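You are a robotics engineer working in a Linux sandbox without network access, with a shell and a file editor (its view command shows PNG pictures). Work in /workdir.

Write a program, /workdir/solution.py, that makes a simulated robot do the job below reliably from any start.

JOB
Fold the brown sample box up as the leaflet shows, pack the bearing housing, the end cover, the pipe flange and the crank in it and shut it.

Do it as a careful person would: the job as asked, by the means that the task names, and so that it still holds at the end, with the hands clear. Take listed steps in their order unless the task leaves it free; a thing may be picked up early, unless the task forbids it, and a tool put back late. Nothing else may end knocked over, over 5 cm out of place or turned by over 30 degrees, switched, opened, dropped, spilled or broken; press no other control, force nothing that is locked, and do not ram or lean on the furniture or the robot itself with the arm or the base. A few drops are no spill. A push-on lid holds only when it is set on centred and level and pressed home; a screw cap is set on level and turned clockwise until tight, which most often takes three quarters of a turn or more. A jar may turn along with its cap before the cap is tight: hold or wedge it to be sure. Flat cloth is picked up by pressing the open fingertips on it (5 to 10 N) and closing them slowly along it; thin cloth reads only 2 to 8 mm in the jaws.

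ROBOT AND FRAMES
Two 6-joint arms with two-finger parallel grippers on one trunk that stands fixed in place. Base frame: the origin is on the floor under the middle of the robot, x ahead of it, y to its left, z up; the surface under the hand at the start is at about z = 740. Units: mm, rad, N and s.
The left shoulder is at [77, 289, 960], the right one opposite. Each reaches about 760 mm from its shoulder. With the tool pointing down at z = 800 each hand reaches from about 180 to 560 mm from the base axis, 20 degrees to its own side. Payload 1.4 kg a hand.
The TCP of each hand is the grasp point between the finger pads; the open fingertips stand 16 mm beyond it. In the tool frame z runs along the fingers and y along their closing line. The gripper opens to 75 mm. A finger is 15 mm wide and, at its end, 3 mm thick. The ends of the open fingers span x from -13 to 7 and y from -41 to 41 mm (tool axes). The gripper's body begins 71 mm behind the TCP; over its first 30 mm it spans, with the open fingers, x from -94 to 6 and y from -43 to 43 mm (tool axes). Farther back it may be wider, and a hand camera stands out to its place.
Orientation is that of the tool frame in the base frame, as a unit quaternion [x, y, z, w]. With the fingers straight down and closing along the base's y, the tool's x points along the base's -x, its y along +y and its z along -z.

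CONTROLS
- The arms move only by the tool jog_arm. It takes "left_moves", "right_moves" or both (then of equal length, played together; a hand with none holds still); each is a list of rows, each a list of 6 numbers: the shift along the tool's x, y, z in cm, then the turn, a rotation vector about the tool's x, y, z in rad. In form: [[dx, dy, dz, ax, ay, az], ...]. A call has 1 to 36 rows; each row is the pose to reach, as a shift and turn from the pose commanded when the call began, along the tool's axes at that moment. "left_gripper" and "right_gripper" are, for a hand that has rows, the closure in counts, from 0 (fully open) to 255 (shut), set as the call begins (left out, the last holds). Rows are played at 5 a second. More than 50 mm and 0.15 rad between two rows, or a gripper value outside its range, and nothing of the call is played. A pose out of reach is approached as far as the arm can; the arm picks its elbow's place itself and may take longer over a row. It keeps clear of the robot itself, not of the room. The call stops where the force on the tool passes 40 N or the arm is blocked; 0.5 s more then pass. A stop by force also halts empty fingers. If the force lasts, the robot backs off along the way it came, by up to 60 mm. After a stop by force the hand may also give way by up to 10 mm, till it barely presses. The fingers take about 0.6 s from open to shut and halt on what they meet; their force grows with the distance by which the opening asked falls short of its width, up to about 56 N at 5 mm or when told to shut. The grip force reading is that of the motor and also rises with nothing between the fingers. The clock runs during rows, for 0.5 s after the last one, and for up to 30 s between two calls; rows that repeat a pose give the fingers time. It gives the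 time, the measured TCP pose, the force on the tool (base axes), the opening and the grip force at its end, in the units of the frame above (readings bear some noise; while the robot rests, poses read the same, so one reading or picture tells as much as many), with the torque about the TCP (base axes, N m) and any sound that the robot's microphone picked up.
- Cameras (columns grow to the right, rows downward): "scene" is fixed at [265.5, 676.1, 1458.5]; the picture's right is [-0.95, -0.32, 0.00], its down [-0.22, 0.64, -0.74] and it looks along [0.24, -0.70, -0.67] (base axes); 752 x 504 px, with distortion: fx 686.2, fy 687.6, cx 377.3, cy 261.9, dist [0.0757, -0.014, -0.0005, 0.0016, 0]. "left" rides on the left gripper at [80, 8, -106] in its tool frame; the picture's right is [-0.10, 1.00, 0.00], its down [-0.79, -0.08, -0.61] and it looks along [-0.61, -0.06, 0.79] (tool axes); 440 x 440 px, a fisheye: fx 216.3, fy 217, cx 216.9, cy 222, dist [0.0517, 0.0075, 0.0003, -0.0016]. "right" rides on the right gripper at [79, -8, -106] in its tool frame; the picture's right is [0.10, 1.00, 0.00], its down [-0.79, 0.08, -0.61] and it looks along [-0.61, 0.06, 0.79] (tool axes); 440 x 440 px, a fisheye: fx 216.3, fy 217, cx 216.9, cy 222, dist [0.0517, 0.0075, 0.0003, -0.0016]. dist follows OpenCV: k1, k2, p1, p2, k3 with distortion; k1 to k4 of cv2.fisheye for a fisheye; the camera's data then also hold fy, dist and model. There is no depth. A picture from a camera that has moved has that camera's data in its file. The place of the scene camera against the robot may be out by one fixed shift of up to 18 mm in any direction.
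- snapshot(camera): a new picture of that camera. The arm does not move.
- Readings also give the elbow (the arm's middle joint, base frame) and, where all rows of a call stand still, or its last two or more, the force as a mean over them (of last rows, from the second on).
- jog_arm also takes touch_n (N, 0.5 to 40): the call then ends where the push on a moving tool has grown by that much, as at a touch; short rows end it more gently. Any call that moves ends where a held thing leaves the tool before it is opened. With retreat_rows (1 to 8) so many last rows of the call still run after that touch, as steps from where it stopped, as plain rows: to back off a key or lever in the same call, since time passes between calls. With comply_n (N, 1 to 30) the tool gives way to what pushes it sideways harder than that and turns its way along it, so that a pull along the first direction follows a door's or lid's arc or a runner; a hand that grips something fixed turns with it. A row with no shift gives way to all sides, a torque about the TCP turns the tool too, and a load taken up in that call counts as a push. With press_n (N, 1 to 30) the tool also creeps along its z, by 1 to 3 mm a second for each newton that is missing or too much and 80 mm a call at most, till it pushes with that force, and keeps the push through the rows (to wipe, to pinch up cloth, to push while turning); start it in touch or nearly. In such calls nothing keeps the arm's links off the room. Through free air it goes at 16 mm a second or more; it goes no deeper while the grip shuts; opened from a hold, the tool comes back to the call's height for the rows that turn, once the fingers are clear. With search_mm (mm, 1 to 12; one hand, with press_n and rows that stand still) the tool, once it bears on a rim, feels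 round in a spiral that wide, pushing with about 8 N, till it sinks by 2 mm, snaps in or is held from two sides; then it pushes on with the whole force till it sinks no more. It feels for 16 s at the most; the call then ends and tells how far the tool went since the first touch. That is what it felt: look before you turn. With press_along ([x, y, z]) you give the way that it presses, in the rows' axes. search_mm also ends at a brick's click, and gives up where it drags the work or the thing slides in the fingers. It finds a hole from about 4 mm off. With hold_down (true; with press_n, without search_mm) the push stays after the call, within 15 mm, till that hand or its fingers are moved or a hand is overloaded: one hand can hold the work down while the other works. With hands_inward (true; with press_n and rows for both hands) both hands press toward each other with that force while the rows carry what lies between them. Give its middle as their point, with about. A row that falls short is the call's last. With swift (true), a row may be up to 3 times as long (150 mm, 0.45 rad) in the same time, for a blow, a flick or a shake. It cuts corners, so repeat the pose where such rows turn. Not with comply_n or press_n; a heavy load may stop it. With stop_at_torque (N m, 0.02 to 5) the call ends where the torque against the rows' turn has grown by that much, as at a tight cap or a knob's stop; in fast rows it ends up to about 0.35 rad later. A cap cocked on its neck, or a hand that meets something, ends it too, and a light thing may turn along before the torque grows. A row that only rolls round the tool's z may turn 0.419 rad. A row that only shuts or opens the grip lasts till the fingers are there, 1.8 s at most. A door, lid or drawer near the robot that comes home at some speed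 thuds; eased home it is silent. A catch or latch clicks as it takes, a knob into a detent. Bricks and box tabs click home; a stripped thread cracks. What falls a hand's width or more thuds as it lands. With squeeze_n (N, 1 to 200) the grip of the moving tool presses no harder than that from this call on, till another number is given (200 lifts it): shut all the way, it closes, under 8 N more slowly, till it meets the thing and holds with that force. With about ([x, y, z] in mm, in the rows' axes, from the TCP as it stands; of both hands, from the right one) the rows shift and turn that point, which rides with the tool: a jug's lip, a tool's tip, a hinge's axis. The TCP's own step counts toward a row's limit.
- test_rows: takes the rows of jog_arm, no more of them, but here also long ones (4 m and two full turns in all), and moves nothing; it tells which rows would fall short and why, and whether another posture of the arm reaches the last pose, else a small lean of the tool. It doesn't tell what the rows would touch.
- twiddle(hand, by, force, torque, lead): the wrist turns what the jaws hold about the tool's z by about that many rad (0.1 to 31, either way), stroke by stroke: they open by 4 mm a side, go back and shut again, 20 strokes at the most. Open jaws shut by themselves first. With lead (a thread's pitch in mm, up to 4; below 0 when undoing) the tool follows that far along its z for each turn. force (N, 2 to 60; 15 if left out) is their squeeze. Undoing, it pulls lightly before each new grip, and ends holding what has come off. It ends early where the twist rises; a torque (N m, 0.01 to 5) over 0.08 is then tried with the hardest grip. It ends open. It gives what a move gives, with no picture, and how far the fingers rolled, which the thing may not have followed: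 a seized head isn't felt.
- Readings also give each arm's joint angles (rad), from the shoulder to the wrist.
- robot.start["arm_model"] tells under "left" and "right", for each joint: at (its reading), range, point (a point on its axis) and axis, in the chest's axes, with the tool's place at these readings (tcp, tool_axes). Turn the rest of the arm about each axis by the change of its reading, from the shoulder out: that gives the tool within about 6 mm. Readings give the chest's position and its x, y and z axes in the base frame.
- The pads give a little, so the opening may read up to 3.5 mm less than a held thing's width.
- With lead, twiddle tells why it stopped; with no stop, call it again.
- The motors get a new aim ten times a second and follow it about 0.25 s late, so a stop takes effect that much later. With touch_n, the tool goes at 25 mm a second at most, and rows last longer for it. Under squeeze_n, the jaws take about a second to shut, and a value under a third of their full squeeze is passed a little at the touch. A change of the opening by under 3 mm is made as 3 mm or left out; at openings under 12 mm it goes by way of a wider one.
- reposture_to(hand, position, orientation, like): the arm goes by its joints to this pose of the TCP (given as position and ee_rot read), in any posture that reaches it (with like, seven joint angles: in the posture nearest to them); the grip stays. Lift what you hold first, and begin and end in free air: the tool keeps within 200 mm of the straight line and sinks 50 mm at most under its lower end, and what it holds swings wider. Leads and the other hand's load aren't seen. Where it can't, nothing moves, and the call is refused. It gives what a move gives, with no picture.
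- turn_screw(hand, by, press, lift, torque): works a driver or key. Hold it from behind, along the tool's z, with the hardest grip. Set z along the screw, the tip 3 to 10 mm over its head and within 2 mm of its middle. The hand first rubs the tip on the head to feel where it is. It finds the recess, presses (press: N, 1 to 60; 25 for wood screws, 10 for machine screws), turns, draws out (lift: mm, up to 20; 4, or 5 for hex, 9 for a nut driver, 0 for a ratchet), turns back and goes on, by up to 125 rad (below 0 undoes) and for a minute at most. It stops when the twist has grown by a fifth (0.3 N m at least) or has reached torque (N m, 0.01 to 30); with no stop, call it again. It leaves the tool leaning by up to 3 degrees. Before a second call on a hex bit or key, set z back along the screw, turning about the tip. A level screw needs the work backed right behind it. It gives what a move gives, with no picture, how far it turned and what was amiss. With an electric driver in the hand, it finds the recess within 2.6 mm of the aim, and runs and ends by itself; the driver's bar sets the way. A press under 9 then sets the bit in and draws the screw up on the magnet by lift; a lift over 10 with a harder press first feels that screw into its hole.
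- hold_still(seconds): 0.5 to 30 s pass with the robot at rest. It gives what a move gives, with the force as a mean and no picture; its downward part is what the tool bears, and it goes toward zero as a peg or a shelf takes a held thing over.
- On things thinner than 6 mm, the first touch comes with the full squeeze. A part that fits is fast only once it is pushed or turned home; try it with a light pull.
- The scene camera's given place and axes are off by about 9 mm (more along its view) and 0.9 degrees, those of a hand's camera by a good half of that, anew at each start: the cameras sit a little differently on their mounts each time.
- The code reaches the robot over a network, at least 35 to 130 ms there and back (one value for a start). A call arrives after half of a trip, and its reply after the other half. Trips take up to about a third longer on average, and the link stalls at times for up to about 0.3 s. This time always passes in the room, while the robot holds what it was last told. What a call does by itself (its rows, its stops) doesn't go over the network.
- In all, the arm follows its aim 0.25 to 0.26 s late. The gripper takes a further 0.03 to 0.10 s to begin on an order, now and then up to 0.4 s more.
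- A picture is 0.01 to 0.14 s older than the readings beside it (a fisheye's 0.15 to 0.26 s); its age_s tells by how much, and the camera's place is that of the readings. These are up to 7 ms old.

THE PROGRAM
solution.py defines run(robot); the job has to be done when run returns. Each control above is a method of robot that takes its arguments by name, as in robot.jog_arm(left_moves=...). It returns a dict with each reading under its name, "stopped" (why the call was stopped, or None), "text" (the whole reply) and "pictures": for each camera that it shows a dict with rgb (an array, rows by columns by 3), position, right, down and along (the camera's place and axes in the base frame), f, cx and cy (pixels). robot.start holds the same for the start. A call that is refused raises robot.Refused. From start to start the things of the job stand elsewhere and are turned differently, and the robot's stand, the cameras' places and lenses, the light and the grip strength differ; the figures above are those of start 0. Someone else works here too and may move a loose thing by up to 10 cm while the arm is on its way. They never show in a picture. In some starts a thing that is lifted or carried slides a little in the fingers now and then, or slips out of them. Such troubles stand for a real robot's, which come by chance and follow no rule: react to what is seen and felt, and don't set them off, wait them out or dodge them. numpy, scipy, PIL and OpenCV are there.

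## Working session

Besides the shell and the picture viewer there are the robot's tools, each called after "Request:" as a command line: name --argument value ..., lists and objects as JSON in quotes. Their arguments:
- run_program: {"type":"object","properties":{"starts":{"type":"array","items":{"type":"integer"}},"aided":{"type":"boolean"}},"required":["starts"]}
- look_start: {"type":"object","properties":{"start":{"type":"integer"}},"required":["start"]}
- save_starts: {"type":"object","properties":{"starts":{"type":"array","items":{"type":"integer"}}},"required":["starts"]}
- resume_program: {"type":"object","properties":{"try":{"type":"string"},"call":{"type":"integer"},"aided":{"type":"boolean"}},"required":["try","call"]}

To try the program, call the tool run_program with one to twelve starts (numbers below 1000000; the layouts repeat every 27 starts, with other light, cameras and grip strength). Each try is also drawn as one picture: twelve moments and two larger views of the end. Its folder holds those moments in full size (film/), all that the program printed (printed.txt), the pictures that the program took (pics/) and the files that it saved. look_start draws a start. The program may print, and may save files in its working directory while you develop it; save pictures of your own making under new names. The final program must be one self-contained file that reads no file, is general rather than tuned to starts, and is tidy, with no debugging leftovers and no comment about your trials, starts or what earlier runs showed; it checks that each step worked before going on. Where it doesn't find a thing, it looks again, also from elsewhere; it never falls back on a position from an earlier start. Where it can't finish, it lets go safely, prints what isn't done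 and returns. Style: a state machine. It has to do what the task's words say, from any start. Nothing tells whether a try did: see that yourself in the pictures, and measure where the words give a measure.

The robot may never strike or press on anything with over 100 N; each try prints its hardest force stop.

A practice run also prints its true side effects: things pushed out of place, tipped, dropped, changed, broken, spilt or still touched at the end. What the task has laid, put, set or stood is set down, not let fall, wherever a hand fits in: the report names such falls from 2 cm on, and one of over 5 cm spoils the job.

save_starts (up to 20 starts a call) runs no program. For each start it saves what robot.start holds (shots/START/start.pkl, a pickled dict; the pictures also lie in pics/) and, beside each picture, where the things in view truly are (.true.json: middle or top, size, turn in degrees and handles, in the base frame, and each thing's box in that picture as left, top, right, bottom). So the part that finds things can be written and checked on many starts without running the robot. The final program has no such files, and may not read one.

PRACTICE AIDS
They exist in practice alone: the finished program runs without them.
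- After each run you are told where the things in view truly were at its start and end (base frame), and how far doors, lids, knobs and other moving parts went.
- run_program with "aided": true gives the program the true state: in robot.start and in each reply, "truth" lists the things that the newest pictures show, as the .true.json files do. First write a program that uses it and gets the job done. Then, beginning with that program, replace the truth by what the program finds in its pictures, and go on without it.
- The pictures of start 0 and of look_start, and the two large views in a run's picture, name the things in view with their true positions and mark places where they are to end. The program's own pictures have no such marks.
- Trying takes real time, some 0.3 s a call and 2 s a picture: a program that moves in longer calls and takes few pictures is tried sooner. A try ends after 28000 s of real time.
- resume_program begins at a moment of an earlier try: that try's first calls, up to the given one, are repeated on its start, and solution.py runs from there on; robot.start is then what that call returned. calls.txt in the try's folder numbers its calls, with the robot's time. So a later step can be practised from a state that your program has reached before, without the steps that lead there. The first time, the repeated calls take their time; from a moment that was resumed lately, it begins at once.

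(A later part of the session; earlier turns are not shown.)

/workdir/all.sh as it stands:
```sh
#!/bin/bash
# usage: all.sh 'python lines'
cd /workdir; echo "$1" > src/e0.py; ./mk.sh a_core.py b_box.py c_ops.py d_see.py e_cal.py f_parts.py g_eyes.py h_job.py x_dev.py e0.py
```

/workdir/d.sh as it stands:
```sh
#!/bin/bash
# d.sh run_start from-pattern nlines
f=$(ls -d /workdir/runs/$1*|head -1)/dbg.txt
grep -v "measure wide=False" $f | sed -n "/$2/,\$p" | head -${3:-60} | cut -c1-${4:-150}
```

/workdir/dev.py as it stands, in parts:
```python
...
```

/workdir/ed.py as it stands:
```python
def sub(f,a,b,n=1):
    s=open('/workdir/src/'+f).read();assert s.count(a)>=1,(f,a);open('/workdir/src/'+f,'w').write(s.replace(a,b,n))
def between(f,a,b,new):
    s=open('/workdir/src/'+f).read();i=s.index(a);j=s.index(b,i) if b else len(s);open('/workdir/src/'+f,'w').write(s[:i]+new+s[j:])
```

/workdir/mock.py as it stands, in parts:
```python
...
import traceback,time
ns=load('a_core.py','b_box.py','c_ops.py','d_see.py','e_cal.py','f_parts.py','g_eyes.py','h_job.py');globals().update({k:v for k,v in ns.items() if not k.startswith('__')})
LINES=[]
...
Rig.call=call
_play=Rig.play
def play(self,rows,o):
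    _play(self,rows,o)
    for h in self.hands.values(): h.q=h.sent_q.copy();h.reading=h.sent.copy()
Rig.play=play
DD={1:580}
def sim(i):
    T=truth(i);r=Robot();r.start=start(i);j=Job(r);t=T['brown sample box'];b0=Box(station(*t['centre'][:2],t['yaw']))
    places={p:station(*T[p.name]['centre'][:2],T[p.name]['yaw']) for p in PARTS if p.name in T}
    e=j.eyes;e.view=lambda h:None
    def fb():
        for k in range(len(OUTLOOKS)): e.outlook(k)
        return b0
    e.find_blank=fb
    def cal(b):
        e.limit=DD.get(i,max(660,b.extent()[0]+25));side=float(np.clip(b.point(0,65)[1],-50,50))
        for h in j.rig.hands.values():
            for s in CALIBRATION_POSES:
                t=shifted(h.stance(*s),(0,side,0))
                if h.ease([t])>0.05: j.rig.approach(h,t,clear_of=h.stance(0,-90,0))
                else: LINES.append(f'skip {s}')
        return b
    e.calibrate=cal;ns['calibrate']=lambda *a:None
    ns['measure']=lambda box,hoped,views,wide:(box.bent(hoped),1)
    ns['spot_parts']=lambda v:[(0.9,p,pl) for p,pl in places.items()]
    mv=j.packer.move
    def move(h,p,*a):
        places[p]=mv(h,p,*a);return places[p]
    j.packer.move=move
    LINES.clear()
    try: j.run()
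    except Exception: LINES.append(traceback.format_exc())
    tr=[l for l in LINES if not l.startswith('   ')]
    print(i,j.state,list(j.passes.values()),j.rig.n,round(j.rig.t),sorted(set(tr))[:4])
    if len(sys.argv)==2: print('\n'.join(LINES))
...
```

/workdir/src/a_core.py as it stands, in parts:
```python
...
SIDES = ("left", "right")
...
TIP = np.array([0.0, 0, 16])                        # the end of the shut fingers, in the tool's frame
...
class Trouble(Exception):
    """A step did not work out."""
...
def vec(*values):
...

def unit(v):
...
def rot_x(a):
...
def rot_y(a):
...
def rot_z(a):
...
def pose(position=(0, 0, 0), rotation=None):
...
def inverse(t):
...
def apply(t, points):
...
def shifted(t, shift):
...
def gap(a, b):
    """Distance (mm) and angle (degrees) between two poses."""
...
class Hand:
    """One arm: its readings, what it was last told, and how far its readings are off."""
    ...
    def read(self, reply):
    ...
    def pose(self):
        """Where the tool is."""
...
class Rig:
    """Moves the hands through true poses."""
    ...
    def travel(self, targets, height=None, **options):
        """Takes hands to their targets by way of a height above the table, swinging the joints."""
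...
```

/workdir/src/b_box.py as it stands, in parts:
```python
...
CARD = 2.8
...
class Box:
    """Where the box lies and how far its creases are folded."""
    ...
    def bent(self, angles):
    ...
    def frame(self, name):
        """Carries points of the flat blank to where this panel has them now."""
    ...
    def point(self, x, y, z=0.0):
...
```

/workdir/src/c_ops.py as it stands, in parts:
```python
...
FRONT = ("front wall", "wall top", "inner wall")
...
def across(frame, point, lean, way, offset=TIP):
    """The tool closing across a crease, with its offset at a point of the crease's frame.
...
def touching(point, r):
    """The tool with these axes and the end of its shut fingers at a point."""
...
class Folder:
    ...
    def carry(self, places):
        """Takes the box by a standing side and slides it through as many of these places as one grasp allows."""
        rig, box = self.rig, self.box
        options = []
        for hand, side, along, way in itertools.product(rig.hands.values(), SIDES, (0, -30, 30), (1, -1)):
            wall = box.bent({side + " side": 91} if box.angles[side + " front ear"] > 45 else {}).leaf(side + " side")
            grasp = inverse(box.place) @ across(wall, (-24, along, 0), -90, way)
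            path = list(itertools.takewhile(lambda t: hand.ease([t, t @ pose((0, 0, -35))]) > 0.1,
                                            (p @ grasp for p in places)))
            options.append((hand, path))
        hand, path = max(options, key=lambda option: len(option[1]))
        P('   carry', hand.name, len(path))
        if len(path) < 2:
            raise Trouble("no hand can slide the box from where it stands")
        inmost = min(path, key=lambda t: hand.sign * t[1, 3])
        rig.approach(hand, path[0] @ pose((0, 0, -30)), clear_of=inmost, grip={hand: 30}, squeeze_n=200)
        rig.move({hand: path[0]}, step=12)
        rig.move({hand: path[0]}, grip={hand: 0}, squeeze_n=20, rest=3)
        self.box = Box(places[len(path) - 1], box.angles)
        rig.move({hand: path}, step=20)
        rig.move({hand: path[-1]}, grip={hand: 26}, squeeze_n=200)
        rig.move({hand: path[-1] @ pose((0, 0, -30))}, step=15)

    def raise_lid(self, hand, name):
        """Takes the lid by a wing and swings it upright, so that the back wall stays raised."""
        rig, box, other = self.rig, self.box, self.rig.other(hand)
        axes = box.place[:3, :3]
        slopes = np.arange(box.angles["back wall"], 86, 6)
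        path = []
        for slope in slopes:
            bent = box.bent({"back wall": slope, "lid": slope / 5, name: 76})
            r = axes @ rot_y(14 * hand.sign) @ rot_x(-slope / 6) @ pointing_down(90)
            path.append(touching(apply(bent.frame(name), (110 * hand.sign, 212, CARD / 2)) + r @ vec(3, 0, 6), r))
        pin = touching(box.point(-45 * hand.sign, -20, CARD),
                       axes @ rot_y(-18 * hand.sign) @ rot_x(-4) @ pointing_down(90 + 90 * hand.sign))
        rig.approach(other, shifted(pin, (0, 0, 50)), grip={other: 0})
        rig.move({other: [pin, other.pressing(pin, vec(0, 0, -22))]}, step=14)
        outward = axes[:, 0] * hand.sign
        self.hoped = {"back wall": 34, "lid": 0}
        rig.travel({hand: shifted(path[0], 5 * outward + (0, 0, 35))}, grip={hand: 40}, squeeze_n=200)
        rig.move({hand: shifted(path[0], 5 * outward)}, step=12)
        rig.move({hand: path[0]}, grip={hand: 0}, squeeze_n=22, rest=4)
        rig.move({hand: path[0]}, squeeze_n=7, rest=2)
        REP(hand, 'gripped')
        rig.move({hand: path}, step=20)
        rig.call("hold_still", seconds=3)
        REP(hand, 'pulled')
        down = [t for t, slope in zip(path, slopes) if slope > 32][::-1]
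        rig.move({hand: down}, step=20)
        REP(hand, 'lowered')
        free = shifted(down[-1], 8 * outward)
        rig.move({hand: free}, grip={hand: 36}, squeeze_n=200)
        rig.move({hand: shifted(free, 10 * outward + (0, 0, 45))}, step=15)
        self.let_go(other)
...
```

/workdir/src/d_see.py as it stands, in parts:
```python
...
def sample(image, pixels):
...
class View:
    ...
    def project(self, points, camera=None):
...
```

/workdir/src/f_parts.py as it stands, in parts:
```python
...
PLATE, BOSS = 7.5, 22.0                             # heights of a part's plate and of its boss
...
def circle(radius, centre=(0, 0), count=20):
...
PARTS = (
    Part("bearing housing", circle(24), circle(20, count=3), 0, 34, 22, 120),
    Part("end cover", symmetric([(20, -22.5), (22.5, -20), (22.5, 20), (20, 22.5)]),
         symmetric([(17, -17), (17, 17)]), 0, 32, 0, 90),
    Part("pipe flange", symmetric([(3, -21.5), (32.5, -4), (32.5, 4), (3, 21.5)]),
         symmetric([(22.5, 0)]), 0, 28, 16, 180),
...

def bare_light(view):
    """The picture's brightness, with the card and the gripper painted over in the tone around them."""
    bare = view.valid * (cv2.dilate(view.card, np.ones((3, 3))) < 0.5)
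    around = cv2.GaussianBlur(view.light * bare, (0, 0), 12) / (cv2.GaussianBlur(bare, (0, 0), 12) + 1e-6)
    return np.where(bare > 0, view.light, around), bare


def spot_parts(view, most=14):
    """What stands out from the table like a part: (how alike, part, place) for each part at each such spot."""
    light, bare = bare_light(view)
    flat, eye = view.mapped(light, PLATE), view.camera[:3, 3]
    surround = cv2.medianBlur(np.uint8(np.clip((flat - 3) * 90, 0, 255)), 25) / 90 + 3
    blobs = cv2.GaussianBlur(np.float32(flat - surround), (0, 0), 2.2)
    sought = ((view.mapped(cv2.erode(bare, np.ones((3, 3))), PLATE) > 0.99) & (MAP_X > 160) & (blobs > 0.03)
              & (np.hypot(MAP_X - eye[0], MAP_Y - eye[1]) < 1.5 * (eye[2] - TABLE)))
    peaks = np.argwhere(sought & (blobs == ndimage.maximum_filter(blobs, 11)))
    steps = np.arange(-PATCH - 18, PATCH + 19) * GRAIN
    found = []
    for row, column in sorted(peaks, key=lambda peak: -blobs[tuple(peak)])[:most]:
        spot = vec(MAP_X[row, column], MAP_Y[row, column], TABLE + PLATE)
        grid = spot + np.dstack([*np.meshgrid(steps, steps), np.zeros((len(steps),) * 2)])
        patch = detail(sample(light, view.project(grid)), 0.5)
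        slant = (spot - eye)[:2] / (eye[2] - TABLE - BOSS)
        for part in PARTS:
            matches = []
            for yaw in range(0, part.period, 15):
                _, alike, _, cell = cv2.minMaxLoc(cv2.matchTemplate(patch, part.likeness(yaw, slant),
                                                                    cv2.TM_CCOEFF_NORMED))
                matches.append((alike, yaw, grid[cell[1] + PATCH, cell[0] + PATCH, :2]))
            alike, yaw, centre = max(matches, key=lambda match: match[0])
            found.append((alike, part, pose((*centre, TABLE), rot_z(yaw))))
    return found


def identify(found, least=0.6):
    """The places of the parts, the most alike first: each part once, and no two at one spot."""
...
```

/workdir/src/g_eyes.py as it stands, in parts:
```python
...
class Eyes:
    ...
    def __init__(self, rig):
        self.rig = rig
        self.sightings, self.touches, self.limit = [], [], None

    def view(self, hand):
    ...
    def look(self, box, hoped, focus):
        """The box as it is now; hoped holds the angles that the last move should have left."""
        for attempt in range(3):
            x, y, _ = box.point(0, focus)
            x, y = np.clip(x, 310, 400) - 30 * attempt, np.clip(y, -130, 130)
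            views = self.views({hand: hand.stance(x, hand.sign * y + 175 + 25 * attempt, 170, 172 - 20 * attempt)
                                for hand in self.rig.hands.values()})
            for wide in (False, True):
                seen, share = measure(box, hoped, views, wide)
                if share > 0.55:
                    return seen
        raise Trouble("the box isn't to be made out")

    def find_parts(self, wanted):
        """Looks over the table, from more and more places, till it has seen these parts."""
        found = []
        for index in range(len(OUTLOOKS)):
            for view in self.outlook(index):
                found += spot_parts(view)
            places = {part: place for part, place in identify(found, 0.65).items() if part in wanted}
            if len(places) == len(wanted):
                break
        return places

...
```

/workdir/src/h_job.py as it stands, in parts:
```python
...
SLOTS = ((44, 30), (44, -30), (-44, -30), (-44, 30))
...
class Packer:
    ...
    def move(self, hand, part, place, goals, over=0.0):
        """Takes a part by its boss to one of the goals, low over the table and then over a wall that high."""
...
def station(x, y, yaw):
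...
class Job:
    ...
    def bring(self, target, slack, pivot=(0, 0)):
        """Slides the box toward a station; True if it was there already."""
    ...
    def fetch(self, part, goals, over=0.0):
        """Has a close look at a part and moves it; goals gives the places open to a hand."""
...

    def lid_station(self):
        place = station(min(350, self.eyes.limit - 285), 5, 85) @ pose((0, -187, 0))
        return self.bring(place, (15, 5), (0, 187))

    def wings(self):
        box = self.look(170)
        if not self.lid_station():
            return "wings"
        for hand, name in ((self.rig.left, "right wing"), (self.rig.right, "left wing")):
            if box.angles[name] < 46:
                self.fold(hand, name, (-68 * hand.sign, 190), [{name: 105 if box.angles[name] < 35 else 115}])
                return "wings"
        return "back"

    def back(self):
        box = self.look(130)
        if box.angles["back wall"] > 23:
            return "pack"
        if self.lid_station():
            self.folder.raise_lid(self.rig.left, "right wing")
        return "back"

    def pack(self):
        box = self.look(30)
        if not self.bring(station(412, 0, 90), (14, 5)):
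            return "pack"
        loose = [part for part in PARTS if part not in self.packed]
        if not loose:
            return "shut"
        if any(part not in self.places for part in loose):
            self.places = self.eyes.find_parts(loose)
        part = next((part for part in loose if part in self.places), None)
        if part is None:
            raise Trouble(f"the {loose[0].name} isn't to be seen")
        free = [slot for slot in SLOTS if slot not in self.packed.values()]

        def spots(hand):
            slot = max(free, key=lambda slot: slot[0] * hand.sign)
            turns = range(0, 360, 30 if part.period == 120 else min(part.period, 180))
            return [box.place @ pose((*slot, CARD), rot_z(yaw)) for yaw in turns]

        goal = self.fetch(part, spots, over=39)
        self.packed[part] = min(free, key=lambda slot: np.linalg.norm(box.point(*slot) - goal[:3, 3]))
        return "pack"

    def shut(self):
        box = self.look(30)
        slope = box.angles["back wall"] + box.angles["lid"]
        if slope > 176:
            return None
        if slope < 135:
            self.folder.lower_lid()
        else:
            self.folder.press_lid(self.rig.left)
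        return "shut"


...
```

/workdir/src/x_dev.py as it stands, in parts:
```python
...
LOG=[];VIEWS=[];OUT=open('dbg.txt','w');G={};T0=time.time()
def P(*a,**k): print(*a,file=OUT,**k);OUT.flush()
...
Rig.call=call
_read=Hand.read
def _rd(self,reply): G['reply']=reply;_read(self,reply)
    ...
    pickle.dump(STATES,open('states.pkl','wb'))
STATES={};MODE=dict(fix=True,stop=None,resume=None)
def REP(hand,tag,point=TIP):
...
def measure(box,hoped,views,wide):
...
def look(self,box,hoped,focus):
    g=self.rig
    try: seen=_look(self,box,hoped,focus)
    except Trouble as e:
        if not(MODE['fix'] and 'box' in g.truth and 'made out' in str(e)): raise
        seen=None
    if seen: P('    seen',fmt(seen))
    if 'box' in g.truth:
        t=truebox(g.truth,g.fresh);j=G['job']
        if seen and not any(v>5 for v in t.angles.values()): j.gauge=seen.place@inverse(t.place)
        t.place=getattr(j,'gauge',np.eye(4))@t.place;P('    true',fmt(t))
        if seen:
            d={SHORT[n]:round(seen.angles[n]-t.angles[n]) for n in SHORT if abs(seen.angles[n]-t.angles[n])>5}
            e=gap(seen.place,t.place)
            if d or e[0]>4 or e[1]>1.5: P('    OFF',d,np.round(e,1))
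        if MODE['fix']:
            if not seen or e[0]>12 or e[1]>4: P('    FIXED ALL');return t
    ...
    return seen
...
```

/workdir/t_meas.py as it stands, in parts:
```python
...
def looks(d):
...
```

```bash
cd /workdir && ls runs | grep 052; grep -n -B3 -A14 "pinned" runs/052*/dbg.txt | cut -c1-200 | head -40; python3 tr.py 062_start3 490 494 left right
```

```text
052_start3
1-wings done 375
2:377 pinned r [-49. -15.  -0.]  F [  0.4  -0.3 -22.1] w0 g40 | LS=90 I=97 F=89 T=82 LB=88 RS=90 RB=79 LW=55 | [535. -13.] 83.7 
3-381 gripped l [ 97. 217.  13.]  F [ 0.1  0.1 -0.4] w3 g8 | RW=74 FL=102 | [535. -13.] 84.0 
4-382 pulled l [ 95. 206.  52.]  F [ 1.6 -0.1  4.1] w4 g5 | RW=78 L=4 B=12 | [535. -13.] 83.7 
5-383 pulled l [ 95. 167. 102.]  F [ 0.6 -0.4  2.8] w4 g7 | RW=82 L=8 B=34 RB=82 | [536. -13.] 83.3 
6-384 pulled l [ 95. 113. 131.]  F [ 0.1 -1.7 -0.4] w3 g4 | RW=88 B=58 RB=86 | [536. -13.] 83.3 
7-385 pulled l [ 97.  79. 135.]  F [-0.1 -4.5 -4.2] w4 g8 | RW=84 FL=110 B=72 RB=88 | [536. -13.] 83.3 
8-387 lowered l [ 95. 155. 109.]  F [-0.8  0.4 -0.1] w4 g7 | RW=82 FL=103 L=4 B=40 RB=83 | [536. -13.] 83.3 
9-389 released l [104. 153. 150.]  F [-0.  -0.1  1.6] w36 g0 | RW=51 B=30 L=-1 RS=88 | [525. -19.] 81.2 
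10-393 raised l [379. 293. 125.]  F [ 0.1  0.4 -1. ] w36 g0 | RB=81 | [525. -19.] 81.2 
11-goto 116.53062771813757 8.841391846651838
12-carry right 13
13-398 carried r [-96.  32.  26.]  F [-0.1  0.4 -0.2] w2 g23 |  | [418.  -0.] 89.3 1
14-400 released r [-98.  38.  50.]  F [-0.  -0.   2.2] w26 g0 |  | [418.  -0.] 89.3 
15-goto 7.876868273269466 0.6700918874298307
16-at S4 405
490 jog_ l [ 98.6 212.6  14. ] aim [100.  215.   12.9] z[-24.  -0.] F[-0.2 -0.  -0.3] w12 r [-49.7 -15.2   1. ] aim [-89.4  51.7 -88.7] z[29. -6.] F[  0.4  -0.1 -22.2] w0 RW62 LS89 LF90 I99 F89 T80 LB88 FL102 
491 jog_ l [ 96.7 213.3  13.8] aim [ 95.  215.   12.9] z[-24.  -0.] F[-0.5  0.2 -1.4] w3 r [-50.6 -15.8   1. ] aim [-89.4  51.7 -88.7] z[29. -6.] F[  0.5  -0.1 -22.3] w0 RW75 
492 jog_ l [ 97.8  53.5 124.5] aim [ 97.8  53.5 124.5] z[-22. -22.] F[0. 0. 0.] w0 r [-45.7 -22.6   5.7] aim [-45.7 -22.6   5.7] z[30. -8.] F[0. 0. 0.] w0 RB92 B15 RS90 RF90 
493 jog_ l [ 95.1  48.2 126.4] aim [ 97.8  53.5 124.5] z[-23. -24.] F[ 0.4  0.4 -0.2] w0 r [-50.  -16.3   0.3] aim [-45.7 -22.6   5.7] z[29. -6.] F[-0.2  0.4  1.3] w0  
494 hold l [ 95.1  48.2 126.4] aim [ 94.8  46.9 125.4] z[-23. -24.] F[-0.2 -0.3 -0.4] w0 r [-50.9 -15.4  -0.8] aim [-89.4  51.7 -88.7] z[29. -6.] F[  0.    0.6 -21.4] w0  
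```

```bash
cd /workdir && python3 - <<'EOF'
from ed import *
between('c_ops.py','''        slopes = np.arange(box.angles["back wall"], 86, 6)''','''        pin = touching(box.point(-45''','''        slopes = np.arange(box.angles["back wall"], 90, 6)
        path = []
        for slope in slopes:
            wing = box.bent({"back wall": slope, "lid": slope / 7, name: 68}).frame(name)
            closing = -hand.sign * wing[:3, 2]
            sideways = unit(np.cross(closing, axes @ rot_x(-slope / 8) @ vec(0, 0, -1)))
            r = np.transpose([sideways, closing, np.cross(sideways, closing)])
            path.append(touching(apply(wing, (108 * hand.sign, 222, CARD / 2)) + r @ vec(3, 0, 5), r))
''')
sub('c_ops.py','''grip={hand: 40}, squeeze_n=200)
        rig.move({hand: shifted(path[0], 5 * outward)}, step=12)
        rig.move({hand: path[0]}, grip={hand: 0}, squeeze_n=22, rest=4)
        rig.move({hand: path[0]}, squeeze_n=7, rest=2)
        REP(hand, 'gripped')
        rig.move({hand: path}, step=20)
''','''grip={hand: 30}, squeeze_n=200)
        rig.move({hand: shifted(path[0], 3 * outward)}, step=12)
        rig.move({hand: path[0]}, grip={hand: 0}, squeeze_n=22, rest=4)
        rig.move({hand: path[0]}, squeeze_n=12, rest=2)
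        REP(hand, 'gripped')
        for i in range(0, len(path), 3):
            rig.move({hand: path[i:i + 3]}, step=20)
''')
sub('c_ops.py','''rig.travel({hand: shifted(path[0], 5 * outward + (0, 0, 35))}''','''rig.travel({hand: shifted(path[0], 3 * outward) @ pose((0, 0, -35))}''')
sub('c_ops.py','''        for hand, side, along, way in itertools.product(rig.hands.values(), SIDES, (0, -30, 30), (1, -1)):''','''        for lean, along, hand, side, way in itertools.product((0, -20), (0, -35, 35), rig.hands.values(), SIDES, (1, -1)):''')
sub('c_ops.py','''across(wall, (-24, along, 0), -90, way)
''','''across(wall, (-24, along, 0), -90, way)
            grasp = touching(apply(grasp, TIP), grasp[:3, :3] @ rot_y(lean))
''')
sub('h_job.py','''    def lid_station(self):''','''    def lid_station(self, slack):''')
sub('h_job.py','''self.bring(place, (15, 5), (0, 187))''','''self.bring(place, slack, (0, 187))''')
sub('h_job.py','''        if not self.lid_station():''','''        if not self.lid_station((15, 6)):''')
sub('h_job.py','''        if self.lid_station():''','''        if self.lid_station((22, 9)):''')
EOF
python3 mock.py 3 1 && ./all.sh "MODE.update(resume=[('061_start3',485)],stop=lambda j:sum(j.passes.values())>60 or j.passes['back']>3)"
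```

```text
3 None [1, 5, 2, 5, 6, 5, 3, 6, 2, 6, 3] 401 754 []
1 None [1, 3, 4, 5, 6, 5, 3, 6, 2, 6, 3] 395 752 []
```

Request:
resume_program --try "061_start3" --call 485 --aided true

```text
start 3: the program ran to its end; ended at 1046 s after 103 calls; force stops 0; side effects: none; picture: runs/064_start3/film.png
truly, at the start (base frame, mm): brown sample box middle [411.0, -25.0, 741.0], turned -83.0 degrees; bearing housing middle [277.0, 190.0, 751.0], turned -87.0 degrees; brown sample box inside top [413.0, -25.0, 743.0], turned -83.0 degrees; end cover middle [433.0, 278.0, 751.0], turned 3.0 degrees; pipe flange middle [459.0, -294.0, 752.0], turned -11.0 degrees; crank middle [296.0, -242.0, 751.0], turned 163.0 degrees; brown sample box right front ear middle [330.0, -153.0, 741.0], turned to 0.0 degrees (shut 90.0, open 0.0); brown sample box wall top middle [293.0, -40.0, 741.0], turned to 0.0 degrees (shut 90.0, open 0.0); brown sample box inner wall middle [271.0, -43.0, 741.0], turned to 0.0 degrees (shut 90.0, open 0.0); brown sample box front wall middle [316.0, -38.0, 741.0], turned to -0.0 degrees (shut 90.0, open 0.0); brown sample box right side middle [426.0, -140.0, 741.0], turned to 0.0 degrees (shut 90.0, open 0.0); brown sample box left front ear middle [299.0, 77.0, 741.0], turned to 0.0 degrees (shut 90.0, open 0.0); brown sample box left side middle [396.0, 90.0, 741.0], turned to 0.0 degrees (shut 90.0, open 0.0); brown sample box right back ear middle [521.0, -127.0, 741.0], turned to 0.0 degrees (shut 90.0, open 0.0); brown sample box back wall middle [507.0, -12.0, 741.0], turned to -0.0 degrees (shut 90.0, open 0.0); brown sample box left back ear middle [491.0, 102.0, 741.0], turned to 0.0 degrees (shut 90.0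, open 0.0)
truly, at the end (base frame, mm): brown sample box inside top [408.0, -6.0, 743.0], turned 87.0 degrees; brown sample box left side middle [405.0, -103.0, 761.0], turned to 89.0 degrees (shut 90.0, open 0.0); brown sample box left lid wing middle [403.0, -98.0, 764.0], turned to 87.0 degrees (shut 90.0, open 0.0); brown sample box right side middle [415.0, 91.0, 761.0], turned to 89.1 degrees (shut 90.0, open 0.0); brown sample box right lid wing middle [413.0, 87.0, 764.0], turned to 87.0 degrees (shut 90.0, open 0.0); brown sample box back wall middle [334.0, -2.0, 761.0], turned to 90.6 degrees (shut 90.0, open 0.0); brown sample box lid middle [406.0, -6.0, 779.0], turned to 90.6 degrees (shut 90.0, open 0.0); brown sample box wall top middle [484.0, -10.0, 781.0], turned to 79.8 degrees (shut 90.0, open 0.0); brown sample box inner wall middle [480.0, -10.0, 763.0], turned to 98.9 degrees (shut 90.0, open 0.0); brown sample box front wall middle [487.0, -10.0, 761.0], turned to 89.3 degrees (shut 90.0, open 0.0)
truly, parts that move: brown sample box right front ear turns from 90 (shut) to 0 (open) degrees: 0 at the start, 0 to 0 on the way, 0 at the end; brown sample box wall top turns from 90 (shut) to 0 (open) degrees: 0 at the start, 0 to 79.8 on the way, 79.8 at the end; brown sample box inner wall turns from 90 (shut) to 0 (open) degrees: 0 at the start, 0 to 99.1 on the way, 98.9 at the end; brown sample box front wall turns from 90 (shut) to 0 (open) degrees: -0 at the start, -0 to 89.3 on the way, 89.3 at the end; brown sample box right side turns from 90 (shut) to 0 (open) degrees: 0 at the start, 0 to 90.7 on the way, 89.1 at the end; brown sample box left front ear turns from 90 (shut) to 0 (open) degrees: 0 at the start, 0 to 0 on the way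, 0 at the end; brown sample box left side turns from 90 (shut) to 0 (open) degrees: 0 at the start, 0 to 89.1 on the way, 89 at the end; brown sample box right back ear turns from 90 (shut) to 0 (open) degrees: 0 at the start, 0 to 92.4 on the way, 91.9 at the end
```

```bash
cd /workdir && ./d.sh 064_start3 resume 90 | grep -v "OFF\|FIXED"; python3 tr.py 064_start3 490 499 left
```

```text
resume 061_start3 485 0.0
485 t=0 back #1
   > raise_lid left right wing
      491 l gripped [ 97.3 223.   12.6] F [-0.9  0.1 -1.8] w 2.7
      497 l pulled [ 99.3  74.9 137.8] F [ 0.7 -2.6 -0.4] w 3.7
      498 l lowered [ 98.2 173.  101. ] F [-0.7  0.8  0.2] w 2.7
501 t=880 back #2
    seen (546,-14,84.5) LS87 RS87 LF88 RF83 LB88 RB93 F81 T76 I95 B36 L-3 LW48 RW47 FL102
    true (544,-14,84.6) LS89 RS90 LF90 RF90 LB88 RB92 F89 T80 I99 B35 LW52 RW54 FL102
504 t=883 pack #1
   carry left 13
510 t=898 pack #2
    seen (415,-1,88.5) LS89 RS89 LF88 RF83 LB88 RB93 F81 T76 I95 B36 L-3 LW48 RW47 FL102
    true (416,-2,88.7) LS89 RS90 LF90 RF90 LB88 RB92 F89 T80 I99 B34 LW52 RW54 FL102
    part bearing housing far [380. 390.] close (array([383.2, 389.2]), 15) true ([389.0, 380.0, 751.0], -13.0)
   grasp bearing housing 30.6
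523 t=924 pack #3
    seen (415,-2,88.4) LS89 RS90 LF88 RF83 LB88 RB93 F81 T76 I95 B36 L-3 LW48 RW47 FL102
    true (416,-2,88.7) LS89 RS90 LF90 RF90 LB88 RB92 F89 T80 I99 B34 LW52 RW54 FL102
    part end cover far [480. 390.] close (array([482.5, 389.5]), 45) true ([486.0, 379.0, 751.0], -42.0)
   grasp end cover 30.9
536 t=949 pack #4
    seen (414,-2,88.8) LS89 RS92 LF88 RF83 LB88 RB93 F81 T76 I95 B36 L-3 LW48 RW47 FL102
    true (416,-2,88.7) LS89 RS90 LF90 RF90 LB88 RB92 F89 T80 I99 B34 LW52 RW54 FL102
    part pipe flange far [ 480. -390.] close (array([ 480.8, -386.2]), 90) true ([479.0, -394.0, 752.0], 93.0)
   grasp pipe flange 25.2
549 t=973 pack #5
    seen (415,-2,88.7) LS89 RS93 LF88 RF83 LB88 RB93 F81 T76 I95 B36 L-3 LW48 RW47 FL102
    true (416,-2,88.7) LS89 RS90 LF90 RF90 LB88 RB92 F89 T80 I99 B34 LW52 RW54 FL102
    part crank far [ 380. -390.] close (array([ 380.8, -388.5]), -135) true ([379.0, -394.0, 751.0], -137.0)
   grasp crank 24.7
562 t=996 pack #6
    seen (415,-1,89.0) LS89 RS93 LF88 RF83 LB88 RB93 F81 T76 I95 B36 L-3 LW48 RW47 FL102
    true (416,-2,88.7) LS89 RS90 LF90 RF90 LB88 RB92 F89 T80 I99 B34 LW52 RW54 FL102
565 t=999 shut #1
   > lower_lid
      568 l slope 50 [ 90.8 156.6 122.5] F [-5.   0.1  0.9] w 0.0
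      569 l slope 67 [ 91.  123.3 139. ] F [-5.4 -0.5  0.7] w 0.0
      570 l slope 84 [ 91.   88.6 143.8] F [-4.9 -0.6 -1.3] w 0.0
      571 l slope 100 [ 90.2  48.2 135.2] F [-4.5 -0.5 -1. ] w 0.0
      572 l slope 117 [ 89.6  20.9 122.8] F [-4.6 -0.2 -1.5] w 0.0
      573 l slope 134 [ 88.5  -1.2 100.5] F [-4.4 -0.1 -0.9] w 0.0
      574 l slope 150 [ 88.4 -16.4  77.8] F [-5.  -0.3 -1.9] w 0.0
      575 l slope 167 [ 88.6 -27.5  49.8] F [-5.1  0.3 -2.6] w 0.0
576 t=1019 shut #2
    seen (410,1,87.9) LS89 RS93 LF88 RF83 LB88 RB93 F81 T76 I95 B86 L55 LW64 RW84 FL102
    true (411,1,87.5) LS88 RS88 LF90 RF90 LB89 RB92 F89 T80 I99 B89 L50 LW82 RW83 FL102
   > press_lid left
      583 l lid pressed [ 23.6 -32.8  38.7] F [ 0.5  0.1 -5.4] w 0.0
584 t=1038 shut #3
    seen (408,2,87.5) LS96 RS97 LF88 RF83 LB88 RB93 F81 T76 I95 B92 L90 LW82 RW84 FL102
    true (411,1,87.5) LS89 RS89 LF90 RF90 LB89 RB92 F89 T80 I99 B91 L91 LW87 RW87 FL102
END None [1, 5, 2, 5, 6, 6, 4, 11, 2, 6, 3] calls 103 clock 1046.2 real 250
490 jog_ l [ 97.1 222.8  13.2] aim [ 99.2 225.   11.5] z[-38.  -0.] F[-0.  -0.1 -0.5] w2 RW68 LS89 I99 F89 T80 LB88 FL102 RB92 
491 jog_ l [ 97.3 223.   12.6] aim [ 96.2 225.   11.5] z[-38.  -0.] F[-0.9  0.1 -1.8] w3  
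492 jog_ l [ 97.1 215.9  38. ] aim [ 96.2 225.   11.5] z[-36.  -6.] F[ -6.4   0.5 -13.8] w3 B10 
493 jog_ l [ 96.5 194.6  77.5] aim [ 95.9 217.3  44.3] z[-29. -12.] F[ -9.5  -2.  -16.2] w3 L6 B23 
494 jog_ l [ 97.3 159.4 111.8] aim [ 95.9 192.2  88.1] z[-18. -14.] F[ -8.5  -4.1 -11.5] w3 B42 
495 jog_ l [ 98.2 123.2 129.8] aim [ 96.2 153.9 120.8] z[ -4. -10.] F[-7.1 -6.1 -5.9] w3 RW70 B58 
496 jog_ l [ 99.3  77.1 139. ] aim [ 96.7 106.9 138.5] z[ 8. -7.] F[-6.7 -9.3 -2.9] w4 RW71 B75 
497 hold l [ 99.3  74.9 137.8] aim [ 97.5  56.8 139.1] z[ 8. -7.] F[ 0.7 -2.6 -0.4] w4 B76 
498 jog_ l [ 98.2 173.  101. ] aim [ 97.5  56.8 139.1] z[-24. -17.] F[26.3 15.4 23. ] w3 RW69 L4 B37 
499 jog_ l [103.9 183.2  98.2] aim [ 95.3 184.1 100.5] z[-25. -15.] F[-1.3  0.3 -1.5] w36 RW54 L0 B35 
```

View /workdir/runs/064_start3/film.png

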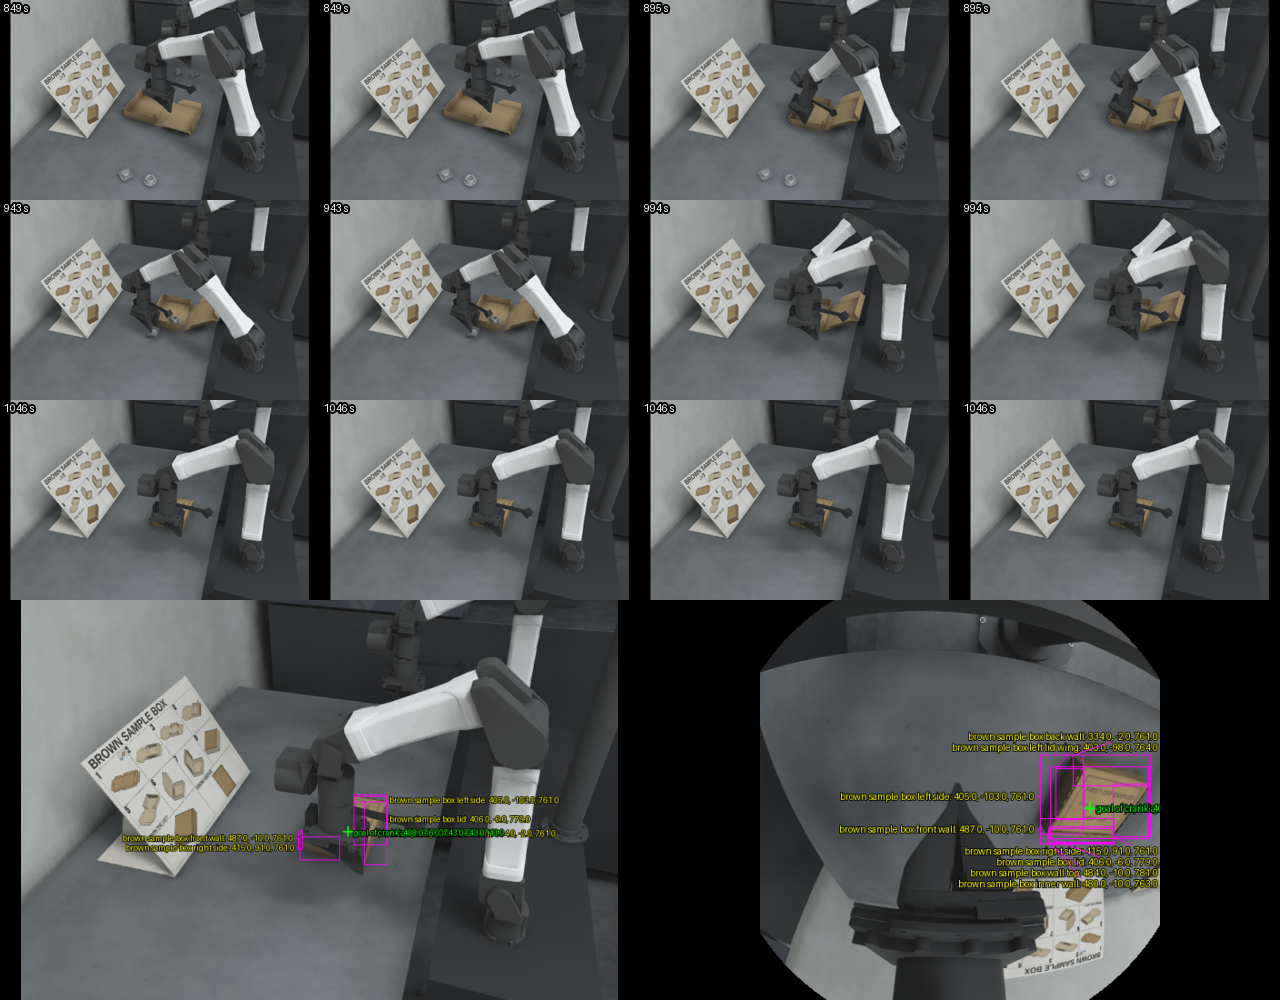

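```bash
cd /workdir && python3 - <<'EOF'
from ed import *
sub('c_ops.py','''        for i in range(0, len(path), 3):
            rig.move({hand: path[i:i + 3]}, step=20)
''','''        rig.move({hand: path}, step=10)
''')
between('f_parts.py','def bare_light','def spot_parts','''def bare_light(view):
    """The picture's brightness, with the card and the gripper painted over in the tone of the table around them."""
    card = cv2.dilate(view.card, np.ones((3, 3))) > 0.5
    bare, table = view.valid * ~card, view.valid * ~ndimage.binary_fill_holes(card)

    def spread(image):
        return cv2.GaussianBlur(image, (0, 0), 12) + 1e-3 * image.mean()

    return np.where(bare > 0, view.light, spread(view.light * table) / spread(table)), bare


''')
sub('g_eyes.py','''                if share > 0.55:
                    return seen
''','''                if share > 0.55:
                    self.latest = views
                    return seen
''')
sub('g_eyes.py','''        self.sightings, self.touches, self.limit = [], [], None
''','''        self.sightings, self.touches, self.latest, self.limit = [], [], [], None
''')
sub('g_eyes.py','''    def find_parts(self''','''    def saw_metal(self, point):
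        """Whether the last look at the box showed something other than card around a point in it."""
        ring = point + np.insert(circle(9), 2, 0, axis=1)
        P('    metal', [round(float(sample(v.valid * (1 - v.card), v.project(ring)).mean()), 2) for v in self.latest])
        return any(sample(view.valid * (1 - view.card), view.project(ring)).mean() > 0.6 for view in self.latest)

    def find_parts(self''')
between('h_job.py','    def pack(self):','    def shut(self):','''    def pack(self):
        box = self.look(30)
        for part, place in list(self.packed.items()):
            if not self.eyes.saw_metal(apply(box.place @ place, part.boss + (0, 0, BOSS))):
                del self.packed[part]
        if not self.bring(station(412, 0, 90), (14, 5)):
            return "pack"
        loose = [part for part in PARTS if part not in self.packed]
        if not loose:
            return "shut"
        if any(part not in self.places for part in loose):
            self.places = self.eyes.find_parts(loose)
        if not self.places:
            raise Trouble(f"the {loose[0].name} isn't to be seen")
        part = min(self.places, key=lambda part: gap(self.places[part], box.place)[0])
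        within = inverse(box.place) @ self.places[part]
        free = [slot for slot in SLOTS if all(np.linalg.norm(p[:2, 3] - slot) > 30 for p in self.packed.values())]

        def spots(hand):
            slot = max(free, key=lambda slot: slot[0] * hand.sign)
            turns = range(0, 360, 30 if part.period == 120 else min(part.period, 180))
            return [box.place @ pose((*slot, CARD), rot_z(yaw)) for yaw in turns]

        if any(np.linalg.norm(within[:2, 3] - slot) < 9 for slot in free):
            del self.places[part]
        else:
            inside = np.all(np.abs(within[:2, 3]) < (96, 76))
            within = inverse(box.place) @ self.fetch(part, spots, over=0 if inside else 41)
        self.packed[part] = within
        return "pack"

''')
sub('h_job.py',"if slope < 135:","if slope < 125:")
sub('x_dev.py','''_read=Hand.read''','''_play=Rig.play
def play(self,rows,options):
    _play(self,rows,options);LOG[-1]['sent']={h.name:h.sent_q.copy() for h in self.hands.values()}
Rig.play=play
_read=Hand.read''')
sub('x_dev.py',"MODE=dict(fix=True","MODE=dict(fix=False")
sub('x_dev.py',"abs(seen.angles[n]-t.angles[n])>5}","abs(seen.angles[n]-t.angles[n])>7 and n not in FRONT[1:]}")
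s=open('mock.py').read()
s=s.replace("e.find_blank=fb","e.find_blank=fb;e.saw_metal=lambda p:True")
open('mock.py','w').write(s)
EOF
cat > t_inbox.py <<'EOF'
from t_meas import *
d=glob.glob(f'runs/{sys.argv[1]}*')[0]
for r,m,vs,T in looks(d):
    if r['tag']=='pack':
        b,sh=measure(Box(m['place'],m['angles']),m['hoped'],vs,m['wide'])
        ring=np.insert(circle(9),2,0,axis=1)
        print(r['call'],[[round(float(sample(v.valid*(1-v.card),v.project(b.point(*s,25)+ring)).mean()),2) for v in vs] for s in ((44,30),(44,-30),(-44,-30),(-44,30))])
        f=sum((spot_parts(v) for v in vs),[])
        print('   ',{p.name:(apply(inverse(b.place),pl[:3,3])[:2].round().tolist(),round(max(a for a,q,x in f if q is p),2)) for p,pl in identify(f,0.5).items()})
EOF
python3 t_inbox.py 064; python3 mock.py 3
```

```text
28 [[0.0, 0.0], [0.0, 0.0], [0.0, 0.0], [0.0, 0.0]]
    {'crank': ([-388.0, 23.0], 0.83), 'bearing housing': ([390.0, 38.0], 0.82), 'pipe flange': ([-386.0, -76.0], 0.8), 'end cover': ([392.0, -59.0], 0.75)}
41 [[1.0, 1.0], [0.0, 0.0], [0.0, 0.0], [0.0, 0.0]]
    {'crank': ([-388.0, 22.0], 0.83), 'pipe flange': ([-385.0, -77.0], 0.76), 'end cover': ([391.0, -57.0], 0.74), 'bearing housing': ([46.0, 25.0], 0.72)}
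54 [[1.0, 1.0], [1.0, 1.0], [0.0, 0.0], [0.0, 0.0]]
    {'crank': ([-388.0, 26.0], 0.83), 'pipe flange': ([-385.0, -75.0], 0.76), 'bearing housing': ([46.0, 26.0], 0.71), 'end cover': ([44.0, -33.0], 0.69)}
67 [[1.0, 1.0], [1.0, 1.0], [1.0, 1.0], [0.0, 0.0]]
    {'pipe flange': ([-45.0, -31.0], 0.83), 'crank': ([-388.0, 24.0], 0.81), 'bearing housing': ([42.0, 27.0], 0.71), 'end cover': ([44.0, -32.0], 0.64)}
80 [[1.0, 1.0], [1.0, 1.0], [1.0, 1.0], [0.94, 1.0]]
    {'pipe flange': ([-46.0, -32.0], 0.79), 'crank': ([-43.0, 28.0], 0.76), 'bearing housing': ([42.0, 26.0], 0.71), 'end cover': ([45.0, -33.0], 0.65)}
3 None [1, 5, 2, 5, 6, 5, 3, 6, 2, 6, 3] 397 756 []
   touch [ -4.23   5.   -18.19] [0. 0. 0.]
   touch [ -3.86  -3.54 -14.82] [0. 0. 0.]
   after [array([388.32,  48.26, 724.61]), array([ 375.97, -102.89,  727.98])]
   grasp bearing housing 28
   grasp end cover 28
   grasp pipe flange 28
   grasp crank 28
   drag 13 [array([401.07,  58.78]), array([ 401.07, -111.22])]
      lag [array([ 20.23, -17.93,  11.81]), array([17.19, -0.17,  9.57])] [array([0., 0., 0.]), array([0., 0., 0.])]
      lag [array([ 0.  , -0.  , 11.81]), array([0.  , 0.  , 9.57])] [array([0., 0., 0.]), array([0., 0., 0.])]
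      lag [array([ 0.  , -0.  , 11.81]), array([0.  , 0.  , 9.57])] [array([0., 0., 0.]), array([0., 0., 0.])]
   touch [ -4.27   4.31 -17.06] [0. 0. 0.]
   touch [ -4.28  -4.31 -17.04] [0. 0. 0.]
   after [array([388.32,  48.26, 724.61]), array([ 375.97, -102.89,  727.98]), array([390.73,  74.31, 725.74]), array([390.72, -74.31, 725.76])]
      facing -90.0 -180.0 [70.   0.   2.8]
      facing -90.00000000000001 180.0 [-70.    0.    2.8]
   carry left 13
      facing 133.5630005995731 43.563000599573094 [70.  -0.   2.8]
      facing 46.4369994004269 -43.563000599573094 [-70.   -0.    2.8]
   carry right 13
   carry left 13
   carry right 13
   grasp bearing housing 28
   grasp pipe flange 28
   grasp end cover 28
   grasp crank 28
```

```bash
cd /workdir && sed -i 's/^SLOTS = .*/SLOTS = ((44, 32), (44, -26), (-44, -26), (-44, 32))/' src/h_job.py && cat > sm.sh <<'EOF'
#!/bin/bash
# compact summary of all starts of a run
for d in /workdir/runs/$1*; do echo "== $(basename $d) $(grep -h '^   cal' $d/dbg.txt|tail -1|cut -c1-16) $(grep -h '^END' $d/dbg.txt)"; grep -h "TROUBLE\|STOP\|REFUSED\|Error\|OFF" $d/dbg.txt | grep -v "OFF {} \[[0-5]\.. " | cut -c1-${2:-110} | uniq -c | head -${3:-9}; grep -h "true" $d/dbg.txt | tail -1|cut -c1-120; done
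EOF
chmod +x sm.sh; ./all.sh "MODE.update(stop=lambda j:sum(j.passes.values())>90)"
```

```text
(no output)
```

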